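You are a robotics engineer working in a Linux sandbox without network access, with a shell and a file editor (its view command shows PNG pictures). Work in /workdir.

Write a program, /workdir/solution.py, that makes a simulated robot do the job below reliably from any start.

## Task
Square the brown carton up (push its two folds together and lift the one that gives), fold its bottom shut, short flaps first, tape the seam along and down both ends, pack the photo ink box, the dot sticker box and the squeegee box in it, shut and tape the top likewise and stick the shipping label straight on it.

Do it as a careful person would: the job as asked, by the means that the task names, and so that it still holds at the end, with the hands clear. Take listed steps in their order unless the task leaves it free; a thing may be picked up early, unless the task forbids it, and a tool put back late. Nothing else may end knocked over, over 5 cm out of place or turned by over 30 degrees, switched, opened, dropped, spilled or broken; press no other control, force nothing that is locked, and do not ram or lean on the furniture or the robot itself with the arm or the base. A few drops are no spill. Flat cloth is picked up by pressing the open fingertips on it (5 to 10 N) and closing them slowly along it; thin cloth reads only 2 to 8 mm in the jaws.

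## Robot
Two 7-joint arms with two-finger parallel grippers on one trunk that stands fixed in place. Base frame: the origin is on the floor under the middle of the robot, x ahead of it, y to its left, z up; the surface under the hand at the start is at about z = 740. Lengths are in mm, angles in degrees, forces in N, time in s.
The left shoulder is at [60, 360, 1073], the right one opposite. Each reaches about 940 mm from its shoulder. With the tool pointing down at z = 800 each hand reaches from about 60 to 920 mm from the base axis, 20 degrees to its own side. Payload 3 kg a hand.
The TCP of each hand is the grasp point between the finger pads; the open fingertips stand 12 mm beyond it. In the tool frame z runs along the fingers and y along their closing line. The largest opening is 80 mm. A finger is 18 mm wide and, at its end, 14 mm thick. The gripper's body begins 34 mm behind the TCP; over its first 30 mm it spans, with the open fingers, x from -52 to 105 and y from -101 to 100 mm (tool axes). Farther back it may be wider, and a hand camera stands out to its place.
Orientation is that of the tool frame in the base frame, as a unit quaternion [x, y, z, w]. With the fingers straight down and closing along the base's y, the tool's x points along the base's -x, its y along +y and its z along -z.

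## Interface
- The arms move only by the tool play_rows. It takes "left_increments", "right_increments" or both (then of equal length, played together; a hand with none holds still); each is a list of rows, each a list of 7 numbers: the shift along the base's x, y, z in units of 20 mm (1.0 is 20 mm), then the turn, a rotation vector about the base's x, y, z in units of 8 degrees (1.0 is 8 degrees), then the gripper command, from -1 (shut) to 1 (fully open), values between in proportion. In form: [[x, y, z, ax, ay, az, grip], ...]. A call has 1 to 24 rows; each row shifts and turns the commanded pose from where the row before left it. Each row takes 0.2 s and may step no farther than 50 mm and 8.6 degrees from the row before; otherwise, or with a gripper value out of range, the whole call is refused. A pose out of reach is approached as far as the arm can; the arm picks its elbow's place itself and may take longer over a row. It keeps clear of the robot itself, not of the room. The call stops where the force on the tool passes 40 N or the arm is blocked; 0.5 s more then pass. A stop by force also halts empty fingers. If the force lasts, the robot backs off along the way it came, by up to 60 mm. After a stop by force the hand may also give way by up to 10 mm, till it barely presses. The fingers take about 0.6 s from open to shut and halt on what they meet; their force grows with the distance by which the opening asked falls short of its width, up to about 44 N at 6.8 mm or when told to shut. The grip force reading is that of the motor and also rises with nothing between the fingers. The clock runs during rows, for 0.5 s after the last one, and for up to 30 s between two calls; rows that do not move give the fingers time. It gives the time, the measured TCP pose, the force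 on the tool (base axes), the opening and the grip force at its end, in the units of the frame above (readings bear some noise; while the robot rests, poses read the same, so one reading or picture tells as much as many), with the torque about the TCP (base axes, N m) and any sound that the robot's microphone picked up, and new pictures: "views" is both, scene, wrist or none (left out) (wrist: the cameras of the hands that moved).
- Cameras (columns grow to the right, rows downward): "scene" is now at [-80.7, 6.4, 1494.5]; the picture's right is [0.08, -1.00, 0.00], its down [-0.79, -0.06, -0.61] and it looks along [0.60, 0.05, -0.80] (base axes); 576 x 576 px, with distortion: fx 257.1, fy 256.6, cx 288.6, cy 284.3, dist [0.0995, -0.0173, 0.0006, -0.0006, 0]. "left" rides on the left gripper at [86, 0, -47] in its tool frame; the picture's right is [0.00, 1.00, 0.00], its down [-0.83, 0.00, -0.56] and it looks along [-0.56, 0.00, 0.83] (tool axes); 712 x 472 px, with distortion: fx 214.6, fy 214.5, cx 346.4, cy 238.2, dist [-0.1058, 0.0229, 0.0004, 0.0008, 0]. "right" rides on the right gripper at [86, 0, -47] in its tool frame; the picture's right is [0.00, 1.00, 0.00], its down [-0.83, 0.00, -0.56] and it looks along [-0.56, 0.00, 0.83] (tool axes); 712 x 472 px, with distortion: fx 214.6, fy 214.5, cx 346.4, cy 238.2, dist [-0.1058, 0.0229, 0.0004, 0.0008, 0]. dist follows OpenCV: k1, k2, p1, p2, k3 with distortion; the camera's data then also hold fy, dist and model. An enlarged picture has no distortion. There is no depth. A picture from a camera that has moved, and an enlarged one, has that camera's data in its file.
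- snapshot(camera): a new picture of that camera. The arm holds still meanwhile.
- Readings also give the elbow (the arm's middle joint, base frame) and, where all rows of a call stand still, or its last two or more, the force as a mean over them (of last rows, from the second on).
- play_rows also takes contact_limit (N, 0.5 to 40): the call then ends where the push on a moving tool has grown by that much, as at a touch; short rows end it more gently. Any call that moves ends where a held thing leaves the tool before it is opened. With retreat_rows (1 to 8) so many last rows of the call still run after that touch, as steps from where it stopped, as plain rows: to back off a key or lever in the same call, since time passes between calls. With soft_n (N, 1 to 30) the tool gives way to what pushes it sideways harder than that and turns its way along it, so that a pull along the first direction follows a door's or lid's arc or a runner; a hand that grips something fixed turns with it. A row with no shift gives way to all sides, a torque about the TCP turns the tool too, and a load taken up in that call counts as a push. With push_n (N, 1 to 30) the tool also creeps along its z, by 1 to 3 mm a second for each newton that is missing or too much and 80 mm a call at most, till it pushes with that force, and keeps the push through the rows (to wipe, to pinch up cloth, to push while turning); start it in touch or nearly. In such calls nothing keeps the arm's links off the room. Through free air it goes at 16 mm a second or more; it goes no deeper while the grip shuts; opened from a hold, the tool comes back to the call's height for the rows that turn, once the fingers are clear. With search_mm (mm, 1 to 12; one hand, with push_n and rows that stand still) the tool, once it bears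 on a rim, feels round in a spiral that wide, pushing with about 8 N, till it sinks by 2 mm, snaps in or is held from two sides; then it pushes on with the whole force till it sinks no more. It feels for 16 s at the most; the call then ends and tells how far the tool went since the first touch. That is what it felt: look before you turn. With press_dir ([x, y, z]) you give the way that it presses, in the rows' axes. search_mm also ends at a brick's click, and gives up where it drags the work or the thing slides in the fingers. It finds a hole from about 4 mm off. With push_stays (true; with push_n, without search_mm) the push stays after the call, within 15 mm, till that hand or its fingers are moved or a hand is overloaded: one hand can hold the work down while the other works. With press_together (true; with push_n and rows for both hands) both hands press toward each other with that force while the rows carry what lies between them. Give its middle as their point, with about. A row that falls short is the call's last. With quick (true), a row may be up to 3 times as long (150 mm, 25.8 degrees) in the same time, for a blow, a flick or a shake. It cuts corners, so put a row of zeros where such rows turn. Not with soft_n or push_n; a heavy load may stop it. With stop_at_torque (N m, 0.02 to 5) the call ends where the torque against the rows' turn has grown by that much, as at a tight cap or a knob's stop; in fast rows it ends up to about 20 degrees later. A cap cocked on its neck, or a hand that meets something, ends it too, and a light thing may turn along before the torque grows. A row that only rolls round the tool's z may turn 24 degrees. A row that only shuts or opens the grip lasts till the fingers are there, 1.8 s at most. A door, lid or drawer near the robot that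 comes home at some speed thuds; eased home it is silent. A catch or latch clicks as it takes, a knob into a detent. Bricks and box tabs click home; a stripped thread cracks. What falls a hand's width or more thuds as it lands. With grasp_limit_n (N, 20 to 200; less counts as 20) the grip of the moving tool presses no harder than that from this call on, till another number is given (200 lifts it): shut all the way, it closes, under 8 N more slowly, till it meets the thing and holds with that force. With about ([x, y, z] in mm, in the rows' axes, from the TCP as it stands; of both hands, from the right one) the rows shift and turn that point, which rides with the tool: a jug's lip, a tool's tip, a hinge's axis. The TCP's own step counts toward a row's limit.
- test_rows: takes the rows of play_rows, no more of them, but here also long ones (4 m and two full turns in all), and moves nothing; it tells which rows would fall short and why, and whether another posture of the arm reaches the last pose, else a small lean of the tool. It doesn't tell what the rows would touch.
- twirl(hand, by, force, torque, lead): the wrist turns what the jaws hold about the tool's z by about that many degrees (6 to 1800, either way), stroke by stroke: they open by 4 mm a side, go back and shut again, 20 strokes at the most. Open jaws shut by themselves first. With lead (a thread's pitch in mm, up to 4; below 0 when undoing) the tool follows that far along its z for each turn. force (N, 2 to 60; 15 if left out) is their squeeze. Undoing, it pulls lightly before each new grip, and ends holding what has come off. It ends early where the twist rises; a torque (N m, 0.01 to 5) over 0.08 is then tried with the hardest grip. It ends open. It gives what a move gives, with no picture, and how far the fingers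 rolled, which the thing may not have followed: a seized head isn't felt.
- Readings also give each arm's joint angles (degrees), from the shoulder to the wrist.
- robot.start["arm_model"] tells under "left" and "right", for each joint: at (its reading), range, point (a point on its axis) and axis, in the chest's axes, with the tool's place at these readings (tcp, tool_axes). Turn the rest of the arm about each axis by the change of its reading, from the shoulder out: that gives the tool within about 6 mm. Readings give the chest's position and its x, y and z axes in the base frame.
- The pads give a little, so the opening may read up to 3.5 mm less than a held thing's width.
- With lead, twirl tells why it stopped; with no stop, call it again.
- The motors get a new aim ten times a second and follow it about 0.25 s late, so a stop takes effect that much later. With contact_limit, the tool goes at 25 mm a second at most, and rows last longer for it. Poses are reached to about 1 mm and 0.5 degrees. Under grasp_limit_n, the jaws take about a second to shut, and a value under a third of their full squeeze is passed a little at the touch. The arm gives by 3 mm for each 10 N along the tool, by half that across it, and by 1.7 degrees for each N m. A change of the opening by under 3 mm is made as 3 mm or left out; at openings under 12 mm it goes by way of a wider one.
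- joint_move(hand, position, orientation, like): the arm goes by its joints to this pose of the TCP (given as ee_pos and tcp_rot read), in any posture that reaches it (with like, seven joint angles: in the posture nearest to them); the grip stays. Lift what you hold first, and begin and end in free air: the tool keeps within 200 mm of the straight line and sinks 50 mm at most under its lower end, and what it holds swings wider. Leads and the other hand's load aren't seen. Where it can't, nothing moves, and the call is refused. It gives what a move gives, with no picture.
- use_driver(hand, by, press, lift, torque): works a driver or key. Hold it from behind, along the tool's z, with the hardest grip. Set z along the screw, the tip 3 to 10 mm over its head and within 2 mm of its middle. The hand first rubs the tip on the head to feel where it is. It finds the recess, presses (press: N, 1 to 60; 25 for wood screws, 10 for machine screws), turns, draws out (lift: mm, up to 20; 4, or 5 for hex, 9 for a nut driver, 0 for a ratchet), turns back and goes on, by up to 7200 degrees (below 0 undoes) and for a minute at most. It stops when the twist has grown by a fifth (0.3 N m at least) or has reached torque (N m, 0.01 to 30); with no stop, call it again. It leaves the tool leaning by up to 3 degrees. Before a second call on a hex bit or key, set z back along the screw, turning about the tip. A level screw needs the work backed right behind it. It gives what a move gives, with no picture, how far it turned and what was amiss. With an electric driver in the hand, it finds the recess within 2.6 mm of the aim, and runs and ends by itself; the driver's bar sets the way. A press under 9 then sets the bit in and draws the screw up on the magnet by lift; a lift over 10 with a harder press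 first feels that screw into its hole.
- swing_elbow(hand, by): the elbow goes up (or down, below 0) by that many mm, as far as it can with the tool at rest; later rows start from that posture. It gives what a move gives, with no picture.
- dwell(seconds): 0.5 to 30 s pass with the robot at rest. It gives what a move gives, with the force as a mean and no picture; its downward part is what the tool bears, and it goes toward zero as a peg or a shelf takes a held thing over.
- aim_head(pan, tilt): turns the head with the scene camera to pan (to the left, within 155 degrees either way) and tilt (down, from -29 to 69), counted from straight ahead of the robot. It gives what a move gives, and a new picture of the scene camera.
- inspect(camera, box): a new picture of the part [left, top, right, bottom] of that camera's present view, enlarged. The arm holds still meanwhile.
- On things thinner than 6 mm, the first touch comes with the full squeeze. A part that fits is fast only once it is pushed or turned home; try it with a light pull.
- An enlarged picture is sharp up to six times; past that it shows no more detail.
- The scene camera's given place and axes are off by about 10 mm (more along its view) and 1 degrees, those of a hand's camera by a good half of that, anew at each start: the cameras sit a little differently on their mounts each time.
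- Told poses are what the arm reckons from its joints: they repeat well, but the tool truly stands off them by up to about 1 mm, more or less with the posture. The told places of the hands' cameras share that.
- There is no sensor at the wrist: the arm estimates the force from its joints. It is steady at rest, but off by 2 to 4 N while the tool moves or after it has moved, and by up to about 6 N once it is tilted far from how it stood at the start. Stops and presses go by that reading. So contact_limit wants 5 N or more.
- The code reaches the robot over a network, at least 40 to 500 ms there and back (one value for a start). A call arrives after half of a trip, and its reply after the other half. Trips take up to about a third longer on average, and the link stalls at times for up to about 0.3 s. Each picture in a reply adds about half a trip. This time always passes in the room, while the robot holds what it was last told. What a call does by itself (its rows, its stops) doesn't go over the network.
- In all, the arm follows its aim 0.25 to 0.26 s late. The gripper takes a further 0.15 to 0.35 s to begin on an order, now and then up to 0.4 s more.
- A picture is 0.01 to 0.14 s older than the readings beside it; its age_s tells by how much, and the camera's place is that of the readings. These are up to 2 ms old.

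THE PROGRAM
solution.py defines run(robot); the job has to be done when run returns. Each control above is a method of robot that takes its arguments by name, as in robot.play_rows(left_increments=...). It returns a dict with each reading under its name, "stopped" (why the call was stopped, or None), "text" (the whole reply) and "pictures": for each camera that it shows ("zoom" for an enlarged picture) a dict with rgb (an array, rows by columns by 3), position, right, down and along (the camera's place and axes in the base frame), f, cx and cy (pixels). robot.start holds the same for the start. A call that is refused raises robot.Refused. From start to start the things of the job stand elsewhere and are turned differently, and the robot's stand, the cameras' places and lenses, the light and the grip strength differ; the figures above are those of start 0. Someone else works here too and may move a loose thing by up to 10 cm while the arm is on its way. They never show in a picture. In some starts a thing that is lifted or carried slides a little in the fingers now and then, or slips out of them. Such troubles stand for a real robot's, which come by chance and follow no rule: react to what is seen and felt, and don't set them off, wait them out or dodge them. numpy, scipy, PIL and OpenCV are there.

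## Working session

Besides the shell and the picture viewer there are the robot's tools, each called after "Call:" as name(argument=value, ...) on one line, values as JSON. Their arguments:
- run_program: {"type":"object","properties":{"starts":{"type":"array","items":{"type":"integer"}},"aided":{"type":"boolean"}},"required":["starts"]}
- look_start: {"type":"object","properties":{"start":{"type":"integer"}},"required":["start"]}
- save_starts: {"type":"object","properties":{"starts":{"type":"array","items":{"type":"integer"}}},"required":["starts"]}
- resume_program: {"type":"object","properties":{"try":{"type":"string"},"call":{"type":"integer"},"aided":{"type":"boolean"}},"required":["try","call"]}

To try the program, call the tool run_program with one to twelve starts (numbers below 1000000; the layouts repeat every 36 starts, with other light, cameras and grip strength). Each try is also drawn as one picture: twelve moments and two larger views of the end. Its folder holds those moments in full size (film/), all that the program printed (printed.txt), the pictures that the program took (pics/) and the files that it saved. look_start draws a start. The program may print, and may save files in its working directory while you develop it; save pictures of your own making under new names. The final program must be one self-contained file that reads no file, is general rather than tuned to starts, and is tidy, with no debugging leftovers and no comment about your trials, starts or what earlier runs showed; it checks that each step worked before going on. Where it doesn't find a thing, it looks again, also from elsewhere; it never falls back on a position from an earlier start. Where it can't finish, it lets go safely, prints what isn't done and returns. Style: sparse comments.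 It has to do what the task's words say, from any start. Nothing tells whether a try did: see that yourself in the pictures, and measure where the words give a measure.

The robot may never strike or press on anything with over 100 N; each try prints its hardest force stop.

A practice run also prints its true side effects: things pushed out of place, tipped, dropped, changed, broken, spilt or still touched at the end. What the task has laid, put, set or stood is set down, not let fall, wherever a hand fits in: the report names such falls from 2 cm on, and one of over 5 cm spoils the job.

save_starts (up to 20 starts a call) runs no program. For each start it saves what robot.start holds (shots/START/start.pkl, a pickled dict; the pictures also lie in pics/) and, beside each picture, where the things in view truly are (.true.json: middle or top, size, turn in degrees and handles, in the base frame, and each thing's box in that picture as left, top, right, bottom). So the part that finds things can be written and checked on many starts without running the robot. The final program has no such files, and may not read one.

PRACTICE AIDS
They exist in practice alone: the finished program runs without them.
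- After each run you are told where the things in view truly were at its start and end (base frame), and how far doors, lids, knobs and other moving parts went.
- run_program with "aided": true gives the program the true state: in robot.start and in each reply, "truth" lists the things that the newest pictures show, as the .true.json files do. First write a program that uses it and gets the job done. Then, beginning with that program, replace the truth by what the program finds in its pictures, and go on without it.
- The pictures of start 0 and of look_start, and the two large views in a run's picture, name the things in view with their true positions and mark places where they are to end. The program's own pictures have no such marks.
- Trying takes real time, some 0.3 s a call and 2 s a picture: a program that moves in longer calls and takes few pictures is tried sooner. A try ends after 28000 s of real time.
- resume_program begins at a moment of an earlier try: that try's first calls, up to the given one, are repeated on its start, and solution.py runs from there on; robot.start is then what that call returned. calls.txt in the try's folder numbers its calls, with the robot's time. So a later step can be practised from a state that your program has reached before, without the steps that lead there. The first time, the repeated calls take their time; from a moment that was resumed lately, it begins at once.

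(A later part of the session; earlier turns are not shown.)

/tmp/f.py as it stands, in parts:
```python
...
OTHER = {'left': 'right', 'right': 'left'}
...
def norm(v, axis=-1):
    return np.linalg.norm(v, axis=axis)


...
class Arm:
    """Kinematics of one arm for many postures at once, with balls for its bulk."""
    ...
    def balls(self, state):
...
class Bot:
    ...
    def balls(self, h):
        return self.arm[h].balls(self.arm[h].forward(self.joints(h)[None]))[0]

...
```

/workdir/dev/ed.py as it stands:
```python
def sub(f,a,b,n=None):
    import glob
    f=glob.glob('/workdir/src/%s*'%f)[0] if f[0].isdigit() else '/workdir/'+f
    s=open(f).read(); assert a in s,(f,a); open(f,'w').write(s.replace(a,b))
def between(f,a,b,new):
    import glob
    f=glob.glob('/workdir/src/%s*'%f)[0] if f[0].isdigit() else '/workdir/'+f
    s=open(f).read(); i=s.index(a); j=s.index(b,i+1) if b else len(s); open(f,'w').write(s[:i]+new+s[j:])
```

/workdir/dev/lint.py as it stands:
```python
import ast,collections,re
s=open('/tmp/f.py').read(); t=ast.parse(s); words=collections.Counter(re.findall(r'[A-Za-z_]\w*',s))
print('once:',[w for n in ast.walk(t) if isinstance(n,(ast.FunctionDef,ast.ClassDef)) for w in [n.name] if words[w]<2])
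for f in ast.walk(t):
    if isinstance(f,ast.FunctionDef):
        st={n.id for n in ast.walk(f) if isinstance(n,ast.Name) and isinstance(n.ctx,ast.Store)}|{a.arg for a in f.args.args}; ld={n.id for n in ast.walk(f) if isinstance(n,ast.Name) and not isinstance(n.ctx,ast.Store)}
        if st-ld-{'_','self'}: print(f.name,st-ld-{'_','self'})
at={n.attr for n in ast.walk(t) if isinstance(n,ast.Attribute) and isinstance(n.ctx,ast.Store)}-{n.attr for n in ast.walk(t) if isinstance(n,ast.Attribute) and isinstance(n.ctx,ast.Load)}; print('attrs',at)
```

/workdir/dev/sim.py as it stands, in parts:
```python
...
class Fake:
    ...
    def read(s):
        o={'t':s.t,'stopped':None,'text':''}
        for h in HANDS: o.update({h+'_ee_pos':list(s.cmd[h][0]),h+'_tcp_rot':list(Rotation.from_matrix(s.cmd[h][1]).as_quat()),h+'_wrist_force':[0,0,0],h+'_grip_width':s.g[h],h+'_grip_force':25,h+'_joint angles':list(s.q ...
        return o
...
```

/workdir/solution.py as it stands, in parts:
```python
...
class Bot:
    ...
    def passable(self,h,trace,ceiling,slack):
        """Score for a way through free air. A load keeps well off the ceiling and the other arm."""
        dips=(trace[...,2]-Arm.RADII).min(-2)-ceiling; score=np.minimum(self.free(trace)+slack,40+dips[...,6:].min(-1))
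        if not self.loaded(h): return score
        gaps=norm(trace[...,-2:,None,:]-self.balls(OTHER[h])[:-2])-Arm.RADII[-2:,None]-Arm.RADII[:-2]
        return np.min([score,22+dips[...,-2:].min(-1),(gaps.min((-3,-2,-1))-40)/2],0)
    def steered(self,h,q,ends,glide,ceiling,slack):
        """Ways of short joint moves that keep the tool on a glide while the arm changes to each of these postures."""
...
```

```bash
cd /workdir && export OMP_NUM_THREADS=1 OPENBLAS_NUM_THREADS=1 && cat > /tmp/e.py <<'EOF'
exec(open('/workdir/dev/ed.py').read())
sub('10','''        gaps=norm(trace[...,-2:,None,:]-self.balls(OTHER[h])[:-2])-Arm.RADII[-2:,None]-Arm.RADII[:-2]
        return np.min([score,22+dips[...,-2:].min(-1),(gaps.min((-3,-2,-1))-40)/2],0)
''','''        gaps=(norm(trace[...,-2:,None,:]-self.balls(OTHER[h])[:-2])-Arm.RADII[-2:,None]-Arm.RADII[:-2]).min((-2,-1))
        return np.min([score,22+dips[...,-2:].min(-1),(gaps.min(-1)-np.minimum(40,gaps[...,0]-30))/2],0)
''')
EOF
python3 /tmp/e.py && (python3 dev/sim.py 35 > /tmp/a.txt 2>&1 & python3 dev/sim.py 6 > /tmp/b.txt 2>&1; wait); grep -h "gun\|tape\|ABORT\|Error" /tmp/a.txt /tmp/b.txt | cut -c1-150; python3 dev/final.py /tmp/f.py && python3 dev/lint.py; python3 dev/final.py && python3 -m py_compile solution.py && cp solution.py solution_098.py && rm -rf bak098 && cp -r src bak098
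```

```text
take_gun[18 m31 g99 e0 rtable25 j0] t151 cpu0.5 [-33, 47, 68, 123, 4, 27, -86] [28, 31, -46, 93, 57, 62, -89]
tape[16 m18 g46 e0 99 j8] t230 cpu2.3 [-58, 36, 83, 119, 4, 63, -101] [-67, 70, 113, 135, -110, 53, -123]
park_gun[17 m19 g99 e0 rtable25 j5] t261 cpu1.1 [-58, 36, 83, 119, 4, 63, -101] [-39, 62, 51, 83, -29, 35, -43]
check_tape[20 m31 g99 e0 99 j1] t271 cpu1.0 [-33, -25, 65, 142, 46, 44, -60] [-55, 45, 77, 103, -30, 71, -90]
flare[20 20 20 m12 g46 e0 gun63 j3] t352 cpu2.6 [10, -47, -11, 150, -12, 62, 15] [-30, 56, 75, 91, -44, 65, -83]
fold_short[17 m17 g42 e0 gun59 j0] t451 cpu1.2 [23, 12, 21, 126, -5, 33, 87] [-46, 41, 63, 103, -30, 64, -14]
slide_top[20 m21 g99 e0 gun50 j1] t468 cpu1.2 [97, 4, -59, 141, 107, 18, 59] [-41, 42, 54, 102, 9, 68, 65]
take_gun[20 m22 g99 e0 rtable25 j1] t519 cpu0.7 [-22, 47, 56, 121, 19, 23, -101] [-63, 46, 69, 96, -23, 47, -46]
tape[18 m23 g43 e0 rtable69 j0] t571 cpu2.8 [-42, 28, 63, 122, 17, 57, -115] [-71, 55, 103, 137, -118, 36, -108]
park_gun[20 m21 g99 e0 rtable25 j4] t598 cpu1.1 [-42, 28, 63, 122, 17, 57, -115] [-39, 62, 51, 83, -29, 35, -43]
check_tape[20 m26 g99 e0 99 j0] t604 cpu1.0 [-36, -5, 71, 147, 30, 23, -51] [-52, 49, 70, 106, -35, 63, -89]
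return_gun[ m99 g99 e0 99 j0] t677 cpu0.0 [-66, 67, 88, 148, -109, 29, -49] [-58, 47, 82, 121, -26, 57, -83]
take_gun[19 20 m19 g99 e0 rtable17 j0] t191 cpu1.1 [-28, 66, 69, 102, -24, 37, -66] [-38, 34, 32, 84, 12, 52, -69]
tape[19 m25 g42 e0 99 j4] t254 cpu2.0 [-44, 59, 82, 100, -20, 69, -84] [-65, 50, 97, 118, -97, 26, -133]
park_gun[17 m18 g99 e0 rtable25 j4] t281 cpu1.0 [-44, 59, 82, 100, -20, 69, -84] [-35, 64, 44, 72, -18, 41, -54]
check_tape[20 m35 g99 e0 99 j0] t287 cpu0.9 [-48, 17, 80, 128, -17, 36, -15] [-31, 52, 57, 71, -26, 82, -103]
flip[18 m18 g99 e0 gun37 j1] t315 cpu2.4 [30, 19, 13, 116, 131, 12, 36] [-25, 62, 33, 52, 14, 104, 56]
flare[17 20 20 m18 g46 e0 gun57 j1] t359 cpu2.5 [19, -48, -18, 149, -19, 64, 21] [-21, 52, 58, 77, -32, 65, -91]
fold_short[20 m22 g42 e0 gun58 j0] t468 cpu0.9 [40, 22, 0, 109, 4, 40, 71] [-14, 31, 19, 93, -1, 62, -30]
slide_top[20 m27 g99 e0 gun35 j1] t485 cpu1.1 [43, 16, -7, 123, 95, 16, 71] [-7, 54, 13, 58, 26, 93, 55]
take_gun[20 m27 g99 e0 rtable25 j0] t534 cpu0.4 [-19, 66, 58, 97, -12, 32, -78] [-37, 34, 30, 84, 13, 52, -70]
tape[15 m22 g32 e0 rtable69 j4] t597 cpu2.0 [-36, 54, 68, 100, -11, 61, -93] [-62, 61, 92, 120, -113, 29, -127]
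park_gun[19 m19 g99 e0 rtable25 j5] t628 cpu1.1 [-36, 54, 68, 100, -11, 61, -93] [-26, 58, 30, 72, 2, 39, -64]
check_tape[20 m42 g99 e0 99 j0] t634 cpu0.8 [-17, 19, 47, 127, -14, 26, -18] [-22, 50, 39, 73, -15, 73, -110]
return_gun[19 m20 g99 e0 rtable17 j0] t725 cpu0.6 [-50, 62, 80, 129, -102, 25, -51] [-17, 61, 15, 72, 56, 25, 63]
2577 lines 118059 chars
once: []
scan {'score'}
attrs set()
2577 lines 118059 chars
```

Call:
run_program(starts=[467,474,429,432,434,439,440,446,448,455,461,472])

```text
start 467: the program ran to its end; ended at 483 s after 280 calls; force stops 0; side effects: none; picture: runs/098_start467/film.png
truly, at the start (base frame, mm): brown carton middle [577.0, -63.0, 742.0], turned -22.0 degrees; photo ink box middle [331.0, 43.0, 761.0], turned -90.0 degrees; brown carton inside top [560.0, -104.0, 818.0], turned -22.0 degrees; dot sticker box middle [476.0, 154.0, 759.0], turned 85.0 degrees; squeegee box middle [658.0, 134.0, 752.0], turned -54.0 degrees; shipping label middle [545.0, 268.0, 815.0], turned -45.0 degrees; brown carton back bottom flap middle [682.0, -202.0, 751.0], turned to 0.0 degrees (shut 90.0, open 0.0); label feeder middle [563.0, 287.0, 777.0], turned -45.0 degrees; brown carton front bottom flap middle [543.0, -145.0, 742.0], turned to 0.0 degrees (shut 90.0, open 0.0); brown carton left bottom flap middle [517.0, -130.0, 748.0], turned to 0.0 degrees (shut 90.0, open 0.0); brown carton back wall middle [715.0, -120.0, 751.0], turned to 178.0 degrees (shut 90.0, open 0.0); brown carton left wall middle [549.0, -51.0, 748.0], turned to 2.0 degrees (shut 90.0, open 0.0); brown carton back top flap middle [749.0, -38.0, 751.0], turned to 0.0 degrees (shut 90.0, open 0.0); brown carton front top flap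 middle [611.0, 19.0, 742.0], turned to 0.0 degrees (shut 90.0, open 0.0); brown carton left top flap middle [582.0, 27.0, 748.0], turned to 0.0 degrees (shut 90.0, open 0.0); red tape gun middle [874.0, -268.0, 769.0], turned 50.0 degrees
truly, at the end (base frame, mm): brown carton middle [498.0, -115.0, 866.0], turned -58.0 degrees; photo ink box middle [331.0, 43.0, 761.0], turned -90.0 degrees; brown carton inside top [563.0, -74.0, 911.0], turned -58.0 degrees; dot sticker box middle [476.0, 154.0, 759.0], turned 85.0 degrees; squeegee box middle [658.0, 134.0, 752.0], turned -54.0 degrees; shipping label middle [545.0, 268.0, 815.0], turned -45.0 degrees; door lever middle [609.0, 695.0, 1021.0], turned to -0.0 degrees (shut 0.0, open 40.0); label feeder middle [563.0, 287.0, 777.0], turned -45.0 degrees; brown carton right wall middle [621.0, -168.0, 866.0], turned to 87.4 degrees (shut 90.0, open 0.0); brown carton right bottom flap middle [602.0, -135.0, 913.0], turned to 90.0 degrees (shut 90.0, open 0.0); brown carton front bottom flap middle [530.0, -94.0, 917.0], turned to 90.3 degrees (shut 90.0, open 0.0)
truly, parts that move: brown carton back bottom flap turns from 90 (shut) to 0 (open) degrees: 0 at the start, -1.8 to 90.3 on the way, 90.3 at the end; brown carton front bottom flap turns from 90 (shut) to 0 (open) degrees: 0 at the start, -1.9 to 90.3 on the way, 90.3 at the end; brown carton left bottom flap turns from 90 (shut) to 0 (open) degrees: 0 at the start, -2.7 to 122.2 on the way, 90 at the end; brown carton back wall turns from 90 (shut) to 0 (open) degrees: 178 at the start, 46.9 to 178 on the way, 92.6 at the end; brown carton left wall turns from 90 (shut) to 0 (open) degrees: 2 at the start, 2 to 133.1 on the way, 87.4 at the end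; brown carton back top flap turns from 90 (shut) to 0 (open) degrees: 0 at the start, 0 to 3.2 on the way, 1.8 at the end; brown carton front top flap turns from 90 (shut) to 0 (open) degrees: 0 at the start, -0.7 to 1.7 on the way, -0.2 at the end; brown carton left top flap turns from 90 (shut) to 0 (open) degrees: 0 at the start, 0 to 0 on the way, 0 at the end
Trying to shut and tape the bottom: row 9 (row 9: the arm would meet the other arm; short by 8.0 mm and 2.0 degrees)
Trying to shut and tape the bottom: not in view: tape gun
Trying to shut and tape the bottom: not in view: tape gun
Trying to shut and tape the bottom: not in view: tape gun
Trying to shut and tape the bottom: not in view: tape gun
Not done: shut and tape the bottom; turn the carton over; pack the photo ink box; pack the dot sticker box; pack the squeegee box; shut and tape the top; stick the label on; put the tape gun back

start 474: the program ran to its end; ended at 865 s after 560 calls; force stops 0; side effects: none; picture: runs/098_start474/film.png
truly, at the start (base frame, mm): brown carton middle [604.0, -95.0, 742.0], turned -44.0 degrees; photo ink box middle [432.0, 16.0, 761.0], turned 93.0 degrees; brown carton inside top [573.0, -127.0, 819.0], turned -44.0 degrees; dot sticker box middle [552.0, 124.0, 759.0], turned 172.0 degrees; squeegee box middle [866.0, 18.0, 752.0], turned -105.0 degrees; shipping label middle [649.0, 204.0, 815.0], turned -60.0 degrees; brown carton front bottom flap middle [542.0, -159.0, 742.0], turned to -0.0 degrees (shut 90.0, open 0.0); brown carton left bottom flap middle [523.0, -135.0, 748.0], turned to 0.0 degrees (shut 90.0, open 0.0); brown carton back bottom flap middle [650.0, -263.0, 751.0], turned to 0.0 degrees (shut 90.0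, open 0.0); brown carton left wall middle [583.0, -74.0, 748.0], turned to 2.0 degrees (shut 90.0, open 0.0); label feeder middle [671.0, 217.0, 777.0], turned -60.0 degrees; brown carton back wall middle [712.0, -200.0, 751.0], turned to 178.0 degrees (shut 90.0, open 0.0); brown carton left top flap middle [642.0, -13.0, 748.0], turned to 0.0 degrees (shut 90.0, open 0.0); brown carton front top flap middle [666.0, -31.0, 742.0], turned to -0.0 degrees (shut 90.0, open 0.0); brown carton back top flap middle [774.0, -136.0, 751.0], turned to 0.0 degrees (shut 90.0, open 0.0)
truly, at the end (base frame, mm): brown carton middle [710.0, -57.0, 792.0], turned -52.0 degrees; shipping label middle [630.0, -131.0, 845.0], turned -141.0 degrees; door lever middle [715.0, 660.0, 1021.0], turned to -0.0 degrees (shut 0.0, open 40.0)
truly, parts that move: brown carton front bottom flap turns from 90 (shut) to 0 (open) degrees: -0 at the start, -2.1 to 90.3 on the way, 90 at the end; brown carton left bottom flap turns from 90 (shut) to 0 (open) degrees: 0 at the start, -4 to 123.9 on the way, 89.7 at the end; brown carton back bottom flap turns from 90 (shut) to 0 (open) degrees: 0 at the start, -1.8 to 90.3 on the way, 90 at the end; brown carton left wall turns from 90 (shut) to 0 (open) degrees: 2 at the start, 2 to 133 on the way, 87.4 at the end; brown carton back wall turns from 90 (shut) to 0 (open) degrees: 178 at the start, 47 to 178 on the way, 92.6 at the end; brown carton left top flap turns from 90 (shut) to 0 (open) degrees: 0 at the start, -121.5 to 126.8 on the way, 89.9 at the end; brown carton front top flap turns from 90 (shut) to 0 (open) degrees: -0 at the start, -121.4 to 90.3 on the way, 90.2 at the end; brown carton back top flap turns from 90 (shut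) to 0 (open) degrees: 0 at the start, -119.3 to 90.3 on the way, 90.2 at the end
The carton is packed, taped and labelled.

start 429: the program ran to its end; ended at 796 s after 549 calls; force stops 0; side effects: none; picture: runs/098_start429/film.png
truly, at the start (base frame, mm): photo ink box middle [363.0, -91.0, 761.0], turned -132.0 degrees; brown carton inside top [566.0, -240.0, 818.0], turned -45.0 degrees; dot sticker box middle [496.0, -101.0, 759.0], turned 130.0 degrees; squeegee box middle [798.0, -127.0, 752.0], turned -40.0 degrees; shipping label middle [583.0, 46.0, 815.0], turned -45.0 degrees; brown carton front bottom flap middle [535.0, -271.0, 742.0], turned to 0.0 degrees (shut 90.0, open 0.0); brown carton left bottom flap middle [516.0, -247.0, 748.0], turned to 0.0 degrees (shut 90.0, open 0.0); brown carton back bottom flap middle [641.0, -377.0, 751.0], turned to 0.0 degrees (shut 90.0, open 0.0); brown carton left wall middle [576.0, -187.0, 748.0], turned to 2.0 degrees (shut 90.0, open 0.0); brown carton back wall middle [703.0, -315.0, 751.0], turned to 178.0 degrees (shut 90.0, open 0.0); label feeder middle [602.0, 64.0, 777.0], turned -45.0 degrees; brown carton left top flap middle [636.0, -127.0, 748.0], turned to 0.0 degrees (shut 90.0, open 0.0); brown carton front top flap middle [660.0, -146.0, 742.0], turned to 0.0 degrees (shut 90.0, open 0.0); brown carton back top flap middle [766.0, -252.0, 751.0], turned to 0.0 degrees (shut 90.0, open 0.0)
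truly, at the end (base frame, mm): brown carton middle [648.0, -193.0, 792.0], turned -66.0 degrees; shipping label middle [548.0, -244.0, 845.0], turned -156.0 degrees; door lever middle [644.0, 519.0, 1021.0], turned to -0.0 degrees (shut 0.0, open 40.0); brown carton right top flap middle [606.0, -291.0, 839.0], turned to 89.9 degrees (shut 90.0, open 0.0); brown carton back top flap middle [545.0, -247.0, 843.0], turned to 90.2 degrees (shut 90.0, open 0.0); brown carton right wall middle [623.0, -325.0, 792.0], turned to 87.4 degrees (shut 90.0, open 0.0); door middle [440.0, 723.0, 999.0], turned to 0.0 degrees (shut 0.0, open 100.0); brown carton back wall middle [510.0, -262.0, 792.0], turned to 92.6 degrees (shut 90.0, open 0.0); brown carton front top flap middle [613.0, -209.0, 843.0], turned to 90.2 degrees (shut 90.0, open 0.0); brown carton left top flap middle [553.0, -164.0, 839.0], turned to 89.9 degrees (shut 90.0, open 0.0)
truly, parts that move: brown carton front bottom flap turns from 90 (shut) to 0 (open) degrees: 0 at the start, -3.3 to 90.3 on the way, 90 at the end; brown carton left bottom flap turns from 90 (shut) to 0 (open) degrees: 0 at the start, -3.5 to 124.2 on the way, 89.7 at the end; brown carton back bottom flap turns from 90 (shut) to 0 (open) degrees: 0 at the start, -1.9 to 90.3 on the way, 90 at the end; brown carton left wall turns from 90 (shut) to 0 (open) degrees: 2 at the start, 2 to 134 on the way, 87.4 at the end; brown carton back wall turns from 90 (shut) to 0 (open) degrees: 178 at the start, 46 to 178 on the way, 92.6 at the end; brown carton left top flap turns from 90 (shut) to 0 (open) degrees: 0 at the start, -121.8 to 126.6 on the way, 89.9 at the end; brown carton front top flap turns from 90 (shut) to 0 (open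) degrees: 0 at the start, -120.1 to 90.3 on the way, 90.2 at the end; brown carton back top flap turns from 90 (shut) to 0 (open) degrees: 0 at the start, -116.7 to 90.3 on the way, 90.2 at the end
The carton is packed, taped and labelled.

start 432: the program ran to its end; ended at 834 s after 514 calls; force stops 0; side effects: none; picture: runs/098_start432/film.png
truly, at the start (base frame, mm): brown carton middle [562.0, -103.0, 742.0], turned -45.0 degrees; photo ink box middle [336.0, -36.0, 761.0], turned -60.0 degrees; brown carton inside top [531.0, -134.0, 818.0], turned -45.0 degrees; dot sticker box middle [486.0, 30.0, 759.0], turned 152.0 degrees; squeegee box middle [645.0, 74.0, 752.0], turned -53.0 degrees; shipping label middle [548.0, 152.0, 815.0], turned -45.0 degrees; label feeder middle [566.0, 170.0, 777.0], turned -45.0 degrees; brown carton back bottom flap middle [605.0, -271.0, 751.0], turned to 0.0 degrees (shut 90.0, open 0.0); brown carton back wall middle [668.0, -209.0, 751.0], turned to 178.0 degrees (shut 90.0, open 0.0); brown carton front bottom flap middle [499.0, -165.0, 742.0], turned to 0.0 degrees (shut 90.0, open 0.0); brown carton left bottom flap middle [481.0, -141.0, 748.0], turned to 0.0 degrees (shut 90.0, open 0.0); brown carton left top flap middle [601.0, -21.0, 748.0], turned to 0.0 degrees (shut 90.0, open 0.0); brown carton front top flap middle [625.0, -40.0, 742.0], turned to 0.0 degrees (shut 90.0, open 0.0); brown carton left wall middle [541.0, -81.0, 748.0], turned to 2.0 degrees (shut 90.0, open 0.0); brown carton back top flap middle [731.0, -146.0, 751.0], turned to 0.0 degrees (shut 90.0, open 0.0); light switch rocker middle [872.0, 307.0, 1193.0], turned to 7.0 degrees (shut -7.0, open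 7.0)
truly, at the end (base frame, mm): brown carton middle [630.0, -108.0, 792.0], turned -62.0 degrees; shipping label middle [532.0, -167.0, 845.0], turned -151.0 degrees; door lever middle [609.0, 625.0, 1021.0], turned to -0.0 degrees (shut 0.0, open 40.0); brown carton right top flap middle [595.0, -208.0, 839.0], turned to 89.9 degrees (shut 90.0, open 0.0); brown carton right wall middle [615.0, -241.0, 792.0], turned to 87.4 degrees (shut 90.0, open 0.0); brown carton back top flap middle [531.0, -168.0, 843.0], turned to 90.2 degrees (shut 90.0, open 0.0); brown carton back wall middle [498.0, -187.0, 792.0], turned to 92.6 degrees (shut 90.0, open 0.0)
truly, parts that move: brown carton back bottom flap turns from 90 (shut) to 0 (open) degrees: 0 at the start, -1.8 to 90.3 on the way, 90 at the end; brown carton back wall turns from 90 (shut) to 0 (open) degrees: 178 at the start, 46 to 178 on the way, 92.6 at the end; brown carton front bottom flap turns from 90 (shut) to 0 (open) degrees: 0 at the start, -4.1 to 90.3 on the way, 90 at the end; brown carton left bottom flap turns from 90 (shut) to 0 (open) degrees: 0 at the start, -3 to 122.5 on the way, 89.7 at the end; brown carton left top flap turns from 90 (shut) to 0 (open) degrees: 0 at the start, -123.5 to 127.6 on the way, 89.9 at the end; brown carton front top flap turns from 90 (shut) to 0 (open) degrees: 0 at the start, -120.5 to 90.3 on the way, 90.2 at the end; brown carton left wall turns from 90 (shut) to 0 (open) degrees: 2 at the start, 2 to 134 on the way, 87.4 at the end; brown carton back top flap turns from 90 (shut) to 0 (open) degrees: 0 at the start, -118.2 to 90.3 on the way, 90.2 at the end
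Trying to pack the photo ink box: something is in the way of the fingers
The carton is packed, taped and labelled.

start 434: the program ran to its end; ended at 759 s after 512 calls; force stops 0; side effects: none; picture: runs/098_start434/film.png
truly, at the start (base frame, mm): brown carton middle [534.0, -262.0, 742.0], turned -37.0 degrees; photo ink box middle [348.0, -157.0, 761.0], turned -78.0 degrees; brown carton inside top [507.0, -297.0, 818.0], turned -37.0 degrees; dot sticker box middle [427.0, -90.0, 759.0], turned -114.0 degrees; squeegee box middle [703.0, -93.0, 752.0], turned -72.0 degrees; shipping label middle [554.0, -11.0, 815.0], turned -26.0 degrees; label feeder middle [565.0, 12.0, 777.0], turned -26.0 degrees; brown carton left top flap middle [560.0, -176.0, 748.0], turned to 0.0 degrees (shut 90.0, open 0.0); brown carton left bottom flap middle [459.0, -312.0, 748.0], turned to 0.0 degrees (shut 90.0, open 0.0); brown carton front bottom flap middle [481.0, -333.0, 742.0], turned to 0.0 degrees (shut 90.0, open 0.0); brown carton front top flap middle [587.0, -190.0, 742.0], turned to 0.0 degrees (shut 90.0, open 0.0); brown carton left wall middle [510.0, -244.0, 748.0], turned to 2.0 degrees (shut 90.0, open 0.0); brown carton back bottom flap middle [601.0, -422.0, 751.0], turned to 0.0 degrees (shut 90.0, open 0.0); brown carton back wall middle [654.0, -351.0, 751.0], turned to 178.0 degrees (shut 90.0, open 0.0)
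truly, at the end (base frame, mm): brown carton middle [647.0, -287.0, 792.0], turned -69.0 degrees; shipping label middle [543.0, -333.0, 845.0], turned -159.0 degrees; door lever middle [609.0, 483.0, 1021.0], turned to -0.0 degrees (shut 0.0, open 40.0); brown carton right top flap middle [600.0, -382.0, 839.0], turned to 89.9 degrees (shut 90.0, open 0.0); brown carton back top flap middle [542.0, -334.0, 843.0], turned to 90.2 degrees (shut 90.0, open 0.0); brown carton right wall middle [614.0, -418.0, 792.0], turned to 87.4 degrees (shut 90.0, open 0.0); brown carton back wall middle [506.0, -348.0, 792.0], turned to 92.6 degrees (shut 90.0, open 0.0); brown carton front top flap middle [612.0, -301.0, 843.0], turned to 90.2 degrees (shut 90.0, open 0.0); door middle [404.0, 687.0, 999.0], turned to 0.0 degrees (shut 0.0, open 100.0); brown carton left top flap middle [554.0, -253.0, 839.0], turned to 89.9 degrees (shut 90.0, open 0.0); brown carton left wall middle [539.0, -218.0, 792.0], turned to 87.4 degrees (shut 90.0, open 0.0)
truly, parts that move: brown carton left top flap turns from 90 (shut) to 0 (open) degrees: 0 at the start, -121 to 124.8 on the way, 89.9 at the end; brown carton left bottom flap turns from 90 (shut) to 0 (open) degrees: 0 at the start, -3.4 to 121.6 on the way, 89.7 at the end; brown carton front bottom flap turns from 90 (shut) to 0 (open) degrees: 0 at the start, -1.6 to 90.3 on the way, 90 at the end; brown carton front top flap turns from 90 (shut) to 0 (open) degrees: 0 at the start, -123.2 to 90.3 on the way, 90.2 at the end; brown carton left wall turns from 90 (shut) to 0 (open) degrees: 2 at the start, 2 to 133.5 on the way, 87.4 at the end; brown carton back bottom flap turns from 90 (shut) to 0 (open) degrees: 0 at the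 start, -1.9 to 90.3 on the way, 90 at the end; brown carton back wall turns from 90 (shut) to 0 (open) degrees: 178 at the start, 46.5 to 178 on the way, 92.6 at the end; door lever turns from 0 (shut) to 40 (open) degrees: -0 at the start, -0 to -0 on the way, -0 at the end
The carton is packed, taped and labelled.

start 439: the program ran to its end; ended at 709 s after 496 calls; force stops 0; side effects: none; picture: runs/098_start439/film.png
truly, at the start (base frame, mm): brown carton middle [483.0, -106.0, 742.0], turned -40.0 degrees; photo ink box middle [365.0, -7.0, 761.0], turned -144.0 degrees; brown carton inside top [454.0, -140.0, 818.0], turned -40.0 degrees; dot sticker box middle [433.0, 83.0, 759.0], turned -111.0 degrees; squeegee box middle [760.0, 4.0, 752.0], turned -94.0 degrees; shipping label middle [543.0, 139.0, 815.0], turned -43.0 degrees; label feeder middle [561.0, 158.0, 777.0], turned -43.0 degrees; carton leaflet middle [878.0, 145.0, 873.0], turned -46.0 degrees; brown carton left top flap middle [514.0, -21.0, 748.0], turned to 0.0 degrees (shut 90.0, open 0.0); brown carton back bottom flap middle [541.0, -270.0, 751.0], turned to 0.0 degrees (shut 90.0, open 0.0); brown carton front top flap middle [540.0, -37.0, 742.0], turned to 0.0 degrees (shut 90.0, open 0.0); light switch rocker middle [872.0, 307.0, 1193.0], turned to 7.0 degrees (shut -7.0, open 7.0); brown carton front bottom flap middle [426.0, -174.0, 742.0], turned to 0.0 degrees (shut 90.0, open 0.0); brown carton back wall middle [598.0, -202.0, 751.0], turned to 178.0 degrees (shut 90.0, open 0.0); brown carton left bottom flap middle [405.0, -151.0, 748.0], turned to 0.0 degrees (shut 90.0, open 0.0); brown carton left wall middle [460.0, -86.0, 748.0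], turned to 2.0 degrees (shut 90.0, open 0.0)
truly, at the end (base frame, mm): brown carton middle [636.0, -106.0, 792.0], turned -61.0 degrees; shipping label middle [542.0, -162.0, 845.0], turned -151.0 degrees; door lever middle [609.0, 625.0, 1021.0], turned to -0.0 degrees (shut 0.0, open 40.0); brown carton right top flap middle [601.0, -207.0, 839.0], turned to 89.9 degrees (shut 90.0, open 0.0); brown carton right wall middle [621.0, -239.0, 792.0], turned to 87.4 degrees (shut 90.0, open 0.0); brown carton back top flap middle [538.0, -167.0, 843.0], turned to 90.2 degrees (shut 90.0, open 0.0); brown carton back wall middle [504.0, -185.0, 792.0], turned to 92.6 degrees (shut 90.0, open 0.0)
truly, parts that move: brown carton left top flap turns from 90 (shut) to 0 (open) degrees: 0 at the start, -122.8 to 127.8 on the way, 89.9 at the end; brown carton back bottom flap turns from 90 (shut) to 0 (open) degrees: 0 at the start, -1.8 to 90.3 on the way, 90 at the end; brown carton front top flap turns from 90 (shut) to 0 (open) degrees: 0 at the start, -121.7 to 90.3 on the way, 90.2 at the end; light switch rocker turns from -7 (shut) to 7 (open) degrees: 7 at the start, 7 to 7 on the way, 7 at the end; brown carton front bottom flap turns from 90 (shut) to 0 (open) degrees: 0 at the start, -1.3 to 90.3 on the way, 90 at the end; brown carton back wall turns from 90 (shut) to 0 (open) degrees: 178 at the start, 47.2 to 178 on the way, 92.6 at the end; brown carton left bottom flap turns from 90 (shut) to 0 (open) degrees: 0 at the start, -3.4 to 125.5 on the way, 89.7 at the end; brown carton left wall turns from 90 (shut) to 0 (open) degrees: 2 at the start, 2 to 132.8 on the way, 87.4 at the end
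The carton is packed, taped and labelled.

start 440: the program ran to its end; ended at 730 s after 494 calls; force stops 0; side effects: none; picture: runs/098_start440/film.png
truly, at the start (base frame, mm): brown carton middle [580.0, -214.0, 742.0], turned -42.0 degrees; photo ink box middle [360.0, -126.0, 761.0], turned -172.0 degrees; brown carton inside top [550.0, -247.0, 818.0], turned -42.0 degrees; dot sticker box middle [400.0, -9.0, 759.0], turned 21.0 degrees; squeegee box middle [706.0, -51.0, 752.0], turned 166.0 degrees; shipping label middle [535.0, 61.0, 815.0], turned -38.0 degrees; label feeder middle [551.0, 81.0, 777.0], turned -38.0 degrees; brown carton back bottom flap middle [633.0, -380.0, 751.0], turned to 0.0 degrees (shut 90.0, open 0.0); brown carton front bottom flap middle [521.0, -280.0, 742.0], turned to 0.0 degrees (shut 90.0, open 0.0); brown carton left bottom flap middle [501.0, -257.0, 748.0], turned to 0.0 degrees (shut 90.0, open 0.0); brown carton back wall middle [692.0, -313.0, 751.0], turned to 178.0 degrees (shut 90.0, open 0.0); brown carton left wall middle [557.0, -194.0, 748.0], turned to 2.0 degrees (shut 90.0, open 0.0); brown carton back top flap middle [751.0, -247.0, 751.0], turned to 0.0 degrees (shut 90.0, open 0.0); brown carton front top flap middle [639.0, -147.0, 742.0], turned to 0.0 degrees (shut 90.0, open 0.0); brown carton left top flap middle [614.0, -130.0, 748.0], turned to 0.0 degrees (shut 90.0, open 0.0); door lever middle [609.0, 554.0, 1021.0], turned to -0.0 degrees (shut 0.0, open 40.0)
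truly, at the end (base frame, mm): brown carton middle [635.0, -181.0, 792.0], turned -66.0 degrees; shipping label middle [535.0, -230.0, 845.0], turned -156.0 degrees; door lever middle [609.0, 554.0, 1021.0], turned to -0.0 degrees (shut 0.0, open 40.0); brown carton right top flap middle [592.0, -279.0, 839.0], turned to 89.9 degrees (shut 90.0, open 0.0); brown carton right wall middle [609.0, -313.0, 792.0], turned to 87.4 degrees (shut 90.0, open 0.0); brown carton back top flap middle [532.0, -234.0, 843.0], turned to 90.2 degrees (shut 90.0, open 0.0); brown carton back wall middle [497.0, -249.0, 792.0], turned to 92.6 degrees (shut 90.0, open 0.0); door middle [404.0, 758.0, 999.0], turned to 0.0 degrees (shut 0.0, open 100.0); brown carton front top flap middle [600.0, -197.0, 843.0], turned to 90.2 degrees (shut 90.0, open 0.0); brown carton left top flap middle [540.0, -152.0, 839.0], turned to 89.9 degrees (shut 90.0, open 0.0)
truly, parts that move: brown carton back bottom flap turns from 90 (shut) to 0 (open) degrees: 0 at the start, -1.8 to 90.3 on the way, 90 at the end; brown carton front bottom flap turns from 90 (shut) to 0 (open) degrees: 0 at the start, -2.1 to 90.3 on the way, 90 at the end; brown carton left bottom flap turns from 90 (shut) to 0 (open) degrees: 0 at the start, -2.7 to 123 on the way, 89.7 at the end; brown carton back wall turns from 90 (shut) to 0 (open) degrees: 178 at the start, 47.1 to 178 on the way, 92.6 at the end; brown carton left wall turns from 90 (shut) to 0 (open) degrees: 2 at the start, 2 to 132.9 on the way, 87.4 at the end; brown carton back top flap turns from 90 (shut) to 0 (open) degrees: 0 at the start, -114.3 to 90.3 on the way, 90.2 at the end; brown carton front top flap turns from 90 (shut) to 0 (open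) degrees: 0 at the start, -123.9 to 90.3 on the way, 90.2 at the end; brown carton left top flap turns from 90 (shut) to 0 (open) degrees: 0 at the start, -119.9 to 124.4 on the way, 89.9 at the end
The carton is packed, taped and labelled.

start 446: the program ran to its end; ended at 848 s after 566 calls; force stops 0; side effects: none; picture: runs/098_start446/film.png
truly, at the start (base frame, mm): brown carton middle [648.0, -103.0, 742.0], turned -63.0 degrees; photo ink box middle [462.0, -1.0, 761.0], turned -90.0 degrees; brown carton inside top [609.0, -124.0, 818.0], turned -63.0 degrees; dot sticker box middle [573.0, 70.0, 759.0], turned -59.0 degrees; squeegee box middle [880.0, -22.0, 752.0], turned -61.0 degrees; shipping label middle [619.0, 195.0, 815.0], turned -50.0 degrees; label feeder middle [639.0, 212.0, 777.0], turned -50.0 degrees; brown carton back bottom flap middle [637.0, -277.0, 751.0], turned to 0.0 degrees (shut 90.0, open 0.0); brown carton front bottom flap middle [569.0, -144.0, 742.0], turned to 0.0 degrees (shut 90.0, open 0.0); brown carton left bottom flap middle [559.0, -115.0, 748.0], turned to 0.0 degrees (shut 90.0, open 0.0); brown carton back wall middle [717.0, -237.0, 751.0], turned to 178.0 degrees (shut 90.0, open 0.0); brown carton left wall middle [635.0, -77.0, 748.0], turned to 2.0 degrees (shut 90.0, open 0.0); door lever middle [679.0, 625.0, 1021.0], turned to -0.0 degrees (shut 0.0, open 40.0); brown carton back top flap middle [796.0, -197.0, 751.0], turned to 0.0 degrees (shut 90.0, open 0.0); brown carton front top flap middle [728.0, -63.0, 742.0], turned to 0.0 degrees (shut 90.0, open 0.0); brown carton left top flap middle [710.0, -38.0, 748.0], turned to 0.0 degrees (shut 90.0, open 0.0)
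truly, at the end (base frame, mm): brown carton middle [697.0, -104.0, 792.0], turned -59.0 degrees; shipping label middle [605.0, -166.0, 845.0], turned -149.0 degrees; door lever middle [679.0, 625.0, 1021.0], turned to -0.0 degrees (shut 0.0, open 40.0); brown carton right top flap middle [668.0, -206.0, 839.0], turned to 89.9 degrees (shut 90.0, open 0.0); brown carton back top flap middle [602.0, -169.0, 843.0], turned to 90.2 degrees (shut 90.0, open 0.0); brown carton back wall middle [569.0, -189.0, 792.0], turned to 92.6 degrees (shut 90.0, open 0.0); brown carton right wall middle [689.0, -238.0, 792.0], turned to 87.4 degrees (shut 90.0, open 0.0)
truly, parts that move: brown carton back bottom flap turns from 90 (shut) to 0 (open) degrees: 0 at the start, -1.9 to 90.3 on the way, 90 at the end; brown carton front bottom flap turns from 90 (shut) to 0 (open) degrees: 0 at the start, -2.8 to 90.3 on the way, 90 at the end; brown carton left bottom flap turns from 90 (shut) to 0 (open) degrees: 0 at the start, -3.5 to 124 on the way, 89.7 at the end; brown carton back wall turns from 90 (shut) to 0 (open) degrees: 178 at the start, 46.5 to 178 on the way, 92.6 at the end; brown carton left wall turns from 90 (shut) to 0 (open) degrees: 2 at the start, 2 to 133.5 on the way, 87.4 at the end; door lever turns from 0 (shut) to 40 (open) degrees: -0 at the start, -0 to -0 on the way, -0 at the end; brown carton back top flap turns from 90 (shut) to 0 (open) degrees: 0 at the start, -118.4 to 90.3 on the way, 90.2 at the end; brown carton front top flap turns from 90 (shut) to 0 (open) degrees: 0 at the start, -121.2 to 90.3 on the way, 90.2 at the end
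The carton is packed, taped and labelled.

start 448: the program ran to its end; ended at 795 s after 508 calls; force stops 0; side effects: none; picture: runs/098_start448/film.png
truly, at the start (base frame, mm): brown carton middle [550.0, -135.0, 742.0], turned -32.0 degrees; photo ink box middle [315.0, 33.0, 761.0], turned 52.0 degrees; brown carton inside top [526.0, -173.0, 818.0], turned -32.0 degrees; dot sticker box middle [417.0, 12.0, 759.0], turned 106.0 degrees; squeegee box middle [743.0, -14.0, 752.0], turned 22.0 degrees; shipping label middle [502.0, 124.0, 815.0], turned -65.0 degrees; brown carton front bottom flap middle [503.0, -211.0, 742.0], turned to 0.0 degrees (shut 90.0, open 0.0); brown carton left bottom flap middle [479.0, -191.0, 748.0], turned to 0.0 degrees (shut 90.0, open 0.0); brown carton back bottom flap middle [630.0, -290.0, 751.0], turned to 0.0 degrees (shut 90.0, open 0.0); label feeder middle [526.0, 136.0, 777.0], turned -65.0 degrees; brown carton left wall middle [525.0, -119.0, 748.0], turned to 2.0 degrees (shut 90.0, open 0.0); brown carton back wall middle [677.0, -215.0, 751.0], turned to 178.0 degrees (shut 90.0, open 0.0); carton leaflet middle [858.0, 117.0, 873.0], turned -43.0 degrees; brown carton left top flap middle [570.0, -47.0, 748.0], turned to 0.0 degrees (shut 90.0, open 0.0); brown carton front top flap middle [597.0, -60.0, 742.0], turned to 0.0 degrees (shut 90.0, open 0.0); brown carton back top flap middle [724.0, -140.0, 751.0], turned to 0.0 degrees (shut 90.0, open 0.0)
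truly, at the end (base frame, mm): brown carton middle [637.0, -134.0, 792.0], turned -67.0 degrees; shipping label middle [538.0, -181.0, 845.0], turned -156.0 degrees; door lever middle [609.0, 625.0, 1021.0], turned to -0.0 degrees (shut 0.0, open 40.0); brown carton right top flap middle [593.0, -230.0, 839.0], turned to 89.9 degrees (shut 90.0, open 0.0); brown carton right wall middle [609.0, -265.0, 792.0], turned to 87.4 degrees (shut 90.0, open 0.0); brown carton back top flap middle [533.0, -184.0, 843.0], turned to 90.2 degrees (shut 90.0, open 0.0); brown carton back wall middle [498.0, -199.0, 792.0], turned to 92.6 degrees (shut 90.0, open 0.0); brown carton front top flap middle [602.0, -148.0, 843.0], turned to 90.2 degrees (shut 90.0, open 0.0)
truly, parts that move: brown carton front bottom flap turns from 90 (shut) to 0 (open) degrees: 0 at the start, -3.4 to 90.3 on the way, 90 at the end; brown carton left bottom flap turns from 90 (shut) to 0 (open) degrees: 0 at the start, -2.8 to 122.7 on the way, 89.7 at the end; brown carton back bottom flap turns from 90 (shut) to 0 (open) degrees: 0 at the start, -1.8 to 90.3 on the way, 90 at the end; brown carton left wall turns from 90 (shut) to 0 (open) degrees: 2 at the start, 2 to 133.2 on the way, 87.4 at the end; brown carton back wall turns from 90 (shut) to 0 (open) degrees: 178 at the start, 46.8 to 178 on the way, 92.6 at the end; brown carton left top flap turns from 90 (shut) to 0 (open) degrees: 0 at the start, -121.8 to 126.4 on the way, 89.9 at the end; brown carton front top flap turns from 90 (shut) to 0 (open) degrees: 0 at the start, -119.8 to 90.3 on the way, 90.2 at the end; brown carton back top flap turns from 90 (shut) to 0 (open) degrees: 0 at the start, -118.7 to 90.3 on the way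, 90.2 at the end
The carton is packed, taped and labelled.

start 455: the program ran to its end; ended at 1023 s after 552 calls; force stops 0; side effects: none; picture: runs/098_start455/film.png
truly, at the start (base frame, mm): brown carton middle [656.0, -191.0, 742.0], turned -48.0 degrees; photo ink box middle [433.0, -88.0, 761.0], turned -64.0 degrees; brown carton inside top [623.0, -221.0, 818.0], turned -48.0 degrees; dot sticker box middle [549.0, -51.0, 759.0], turned -82.0 degrees; squeegee box middle [851.0, -87.0, 752.0], turned -89.0 degrees; shipping label middle [635.0, 64.0, 815.0], turned -78.0 degrees; label feeder middle [661.0, 70.0, 777.0], turned -78.0 degrees; brown carton left bottom flap middle [573.0, -226.0, 748.0], turned to 0.0 degrees (shut 90.0, open 0.0); brown carton front bottom flap middle [590.0, -251.0, 742.0], turned to 0.0 degrees (shut 90.0, open 0.0); brown carton back bottom flap middle [690.0, -362.0, 751.0], turned to 0.0 degrees (shut 90.0, open 0.0); brown carton left wall middle [636.0, -169.0, 748.0], turned to 2.0 degrees (shut 90.0, open 0.0); brown carton back wall middle [757.0, -303.0, 751.0], turned to 178.0 degrees (shut 90.0, open 0.0); brown carton left top flap middle [699.0, -112.0, 748.0], turned to 0.0 degrees (shut 90.0, open 0.0); brown carton front top flap middle [722.0, -132.0, 742.0], turned to 0.0 degrees (shut 90.0, open 0.0); door lever middle [679.0, 554.0, 1021.0], turned to -0.0 degrees (shut 0.0, open 40.0); brown carton back top flap middle [823.0, -243.0, 751.0], turned to 0.0 degrees (shut 90.0, open 0.0)
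truly, at the end (base frame, mm): brown carton middle [673.0, -154.0, 792.0], turned -59.0 degrees; shipping label middle [579.0, -217.0, 845.0], turned -149.0 degrees; door lever middle [679.0, 554.0, 1021.0], turned to -0.0 degrees (shut 0.0, open 40.0); brown carton right top flap middle [643.0, -256.0, 839.0], turned to 89.9 degrees (shut 90.0, open 0.0); brown carton back top flap middle [577.0, -219.0, 843.0], turned to 90.1 degrees (shut 90.0, open 0.0); brown carton back wall middle [545.0, -238.0, 792.0], turned to 92.6 degrees (shut 90.0, open 0.0); brown carton right wall middle [663.0, -288.0, 792.0], turned to 87.4 degrees (shut 90.0, open 0.0); door middle [475.0, 758.0, 999.0], turned to 0.0 degrees (shut 0.0, open 100.0); brown carton front top flap middle [640.0, -173.0, 843.0], turned to 90.2 degrees (shut 90.0, open 0.0)
truly, parts that move: brown carton left bottom flap turns from 90 (shut) to 0 (open) degrees: 0 at the start, -2.5 to 122.5 on the way, 89.7 at the end; brown carton front bottom flap turns from 90 (shut) to 0 (open) degrees: 0 at the start, -3.1 to 90.3 on the way, 90 at the end; brown carton back bottom flap turns from 90 (shut) to 0 (open) degrees: 0 at the start, -1.8 to 90.3 on the way, 90 at the end; brown carton left wall turns from 90 (shut) to 0 (open) degrees: 2 at the start, 2 to 133.5 on the way, 87.4 at the end; brown carton back wall turns from 90 (shut) to 0 (open) degrees: 178 at the start, 46.5 to 178 on the way, 92.6 at the end; brown carton left top flap turns from 90 (shut) to 0 (open) degrees: 0 at the start, -121.4 to 125 on the way, 89.9 at the end; brown carton front top flap turns from 90 (shut) to 0 (open) degrees: 0 at the start, -121.9 to 90.3 on the way, 90.2 at the end; door lever turns from 0 (shut) to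 40 (open) degrees: -0 at the start, -0 to -0 on the way, -0 at the end
The carton is packed, taped and labelled.

start 461: the program ran to its end; ended at 876 s after 606 calls; force stops 0; side effects: none; picture: runs/098_start461/film.png
truly, at the start (base frame, mm): brown carton middle [642.0, -120.0, 742.0], turned -51.0 degrees; photo ink box middle [415.0, -67.0, 761.0], turned -93.0 degrees; brown carton inside top [608.0, -149.0, 818.0], turned -51.0 degrees; dot sticker box middle [514.0, -15.0, 759.0], turned -129.0 degrees; squeegee box middle [713.0, 69.0, 754.0], turned 84.0 degrees; shipping label middle [544.0, 98.0, 815.0], turned -43.0 degrees; label feeder middle [562.0, 117.0, 777.0], turned -43.0 degrees; brown carton back bottom flap middle [669.0, -293.0, 751.0], turned to 0.0 degrees (shut 90.0, open 0.0); brown carton front bottom flap middle [573.0, -177.0, 742.0], turned to 0.0 degrees (shut 90.0, open 0.0); brown carton back wall middle [737.0, -236.0, 751.0], turned to 178.0 degrees (shut 90.0, open 0.0); brown carton left bottom flap middle [557.0, -151.0, 748.0], turned to 0.0 degrees (shut 90.0, open 0.0); brown carton left wall middle [623.0, -97.0, 748.0], turned to 2.0 degrees (shut 90.0, open 0.0); brown carton back top flap middle [806.0, -180.0, 751.0], turned to 0.0 degrees (shut 90.0, open 0.0); door lever middle [644.0, 589.0, 1021.0], turned to -0.0 degrees (shut 0.0, open 40.0); brown carton left top flap middle [689.0, -43.0, 748.0], turned to 0.0 degrees (shut 90.0, open 0.0); light switch rocker middle [908.0, 271.0, 1193.0], turned to 7.0 degrees (shut -7.0, open 7.0)
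truly, at the end (base frame, mm): brown carton middle [669.0, -145.0, 792.0], turned -63.0 degrees; shipping label middle [574.0, -201.0, 845.0], turned -153.0 degrees; door lever middle [644.0, 589.0, 1021.0], turned to -0.0 degrees (shut 0.0, open 40.0); brown carton right top flap middle [631.0, -245.0, 839.0], turned to 89.9 degrees (shut 90.0, open 0.0); brown carton back top flap middle [569.0, -203.0, 843.0], turned to 90.2 degrees (shut 90.0, open 0.0); brown carton right wall middle [650.0, -278.0, 792.0], turned to 87.4 degrees (shut 90.0, open 0.0); brown carton back wall middle [535.0, -221.0, 792.0], turned to 92.6 degrees (shut 90.0, open 0.0); door middle [440.0, 793.0, 999.0], turned to 0.0 degrees (shut 0.0, open 100.0); brown carton front top flap middle [635.0, -163.0, 843.0], turned to 90.2 degrees (shut 90.0, open 0.0)
truly, parts that move: brown carton back bottom flap turns from 90 (shut) to 0 (open) degrees: 0 at the start, -1.8 to 90.3 on the way, 90 at the end; brown carton front bottom flap turns from 90 (shut) to 0 (open) degrees: 0 at the start, -2.6 to 90.3 on the way, 90 at the end; brown carton back wall turns from 90 (shut) to 0 (open) degrees: 178 at the start, 46.7 to 178 on the way, 92.6 at the end; brown carton left bottom flap turns from 90 (shut) to 0 (open) degrees: 0 at the start, -3.2 to 124.8 on the way, 89.7 at the end; brown carton left wall turns from 90 (shut) to 0 (open) degrees: 2 at the start, 2 to 133.3 on the way, 87.4 at the end; brown carton back top flap turns from 90 (shut) to 0 (open) degrees: 0 at the start, -116.6 to 90.3 on the way, 90.2 at the end; door lever turns from 0 (shut) to 40 (open) degrees: -0 at the start, -0 to -0 on the way, -0 at the end; brown carton left top flap turns from 90 (shut) to 0 (open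) degrees: 0 at the start, -121.5 to 125.1 on the way, 89.9 at the end
Trying to square the carton up: stopped in row 5 (right hand): the held thing left the tool; the commanded pose is now the measured one
Trying to pack the dot sticker box: stopped in row 4 (right hand): the held thing left the tool; the commanded pose is now the measured one
The carton is packed, taped and labelled.

start 472: the program ran to its end; ended at 828 s after 509 calls; force stops 0; side effects: none; picture: runs/098_start472/film.png
truly, at the start (base frame, mm): brown carton middle [587.0, -132.0, 742.0], turned -54.0 degrees; photo ink box middle [363.0, -42.0, 761.0], turned -38.0 degrees; brown carton inside top [551.0, -158.0, 819.0], turned -54.0 degrees; dot sticker box middle [506.0, 60.0, 759.0], turned 25.0 degrees; squeegee box middle [764.0, 16.0, 752.0], turned 126.0 degrees; shipping label middle [583.0, 117.0, 815.0], turned -45.0 degrees; label feeder middle [602.0, 135.0, 777.0], turned -45.0 degrees; brown carton back bottom flap middle [603.0, -306.0, 751.0], turned to 0.0 degrees (shut 90.0, open 0.0); brown carton left top flap middle [639.0, -58.0, 748.0], turned to 0.0 degrees (shut 90.0, open 0.0); brown carton front bottom flap middle [515.0, -184.0, 742.0], turned to -0.0 degrees (shut 90.0, open 0.0); light switch rocker middle [908.0, 271.0, 1193.0], turned to 7.0 degrees (shut -7.0, open 7.0); brown carton left bottom flap middle [501.0, -158.0, 748.0], turned to 0.0 degrees (shut 90.0, open 0.0); carton leaflet middle [950.0, 66.0, 873.0], turned -45.0 degrees; brown carton front top flap middle [659.0, -80.0, 742.0], turned to -0.0 degrees (shut 90.0, open 0.0); brown carton back wall middle [675.0, -254.0, 751.0], turned to 178.0 degrees (shut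 90.0, open 0.0); brown carton left wall middle [570.0, -108.0, 748.0], turned to 2.0 degrees (shut 90.0, open 0.0)
truly, at the end (base frame, mm): brown carton middle [665.0, -142.0, 792.0], turned -61.0 degrees; shipping label middle [571.0, -202.0, 845.0], turned -151.0 degrees; door lever middle [644.0, 589.0, 1021.0], turned to -0.0 degrees (shut 0.0, open 40.0); brown carton right top flap middle [631.0, -243.0, 839.0], turned to 89.9 degrees (shut 90.0, open 0.0); brown carton back top flap middle [568.0, -203.0, 843.0], turned to 90.2 degrees (shut 90.0, open 0.0); brown carton right wall middle [651.0, -276.0, 792.0], turned to 87.4 degrees (shut 90.0, open 0.0); brown carton back wall middle [534.0, -222.0, 792.0], turned to 92.6 degrees (shut 90.0, open 0.0); door middle [440.0, 793.0, 999.0], turned to 0.0 degrees (shut 0.0, open 100.0); brown carton front top flap middle [632.0, -160.0, 843.0], turned to 90.2 degrees (shut 90.0, open 0.0)
truly, parts that move: brown carton back bottom flap turns from 90 (shut) to 0 (open) degrees: 0 at the start, -1.9 to 90.3 on the way, 90 at the end; brown carton left top flap turns from 90 (shut) to 0 (open) degrees: 0 at the start, -121.7 to 126.6 on the way, 89.9 at the end; brown carton front bottom flap turns from 90 (shut) to 0 (open) degrees: -0 at the start, -2.6 to 90.3 on the way, 90 at the end; light switch rocker turns from -7 (shut) to 7 (open) degrees: 7 at the start, 7 to 7 on the way, 7 at the end; brown carton left bottom flap turns from 90 (shut) to 0 (open) degrees: 0 at the start, -2.6 to 123.1 on the way, 89.7 at the end; brown carton front top flap turns from 90 (shut) to 0 (open) degrees: -0 at the start, -122.2 to 90.3 on the way, 90.2 at the end; brown carton back wall turns from 90 (shut) to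 0 (open) degrees: 178 at the start, 46.7 to 178 on the way, 92.6 at the end; brown carton left wall turns from 90 (shut) to 0 (open) degrees: 2 at the start, 2 to 133.3 on the way, 87.4 at the end
The carton is packed, taped and labelled.
```

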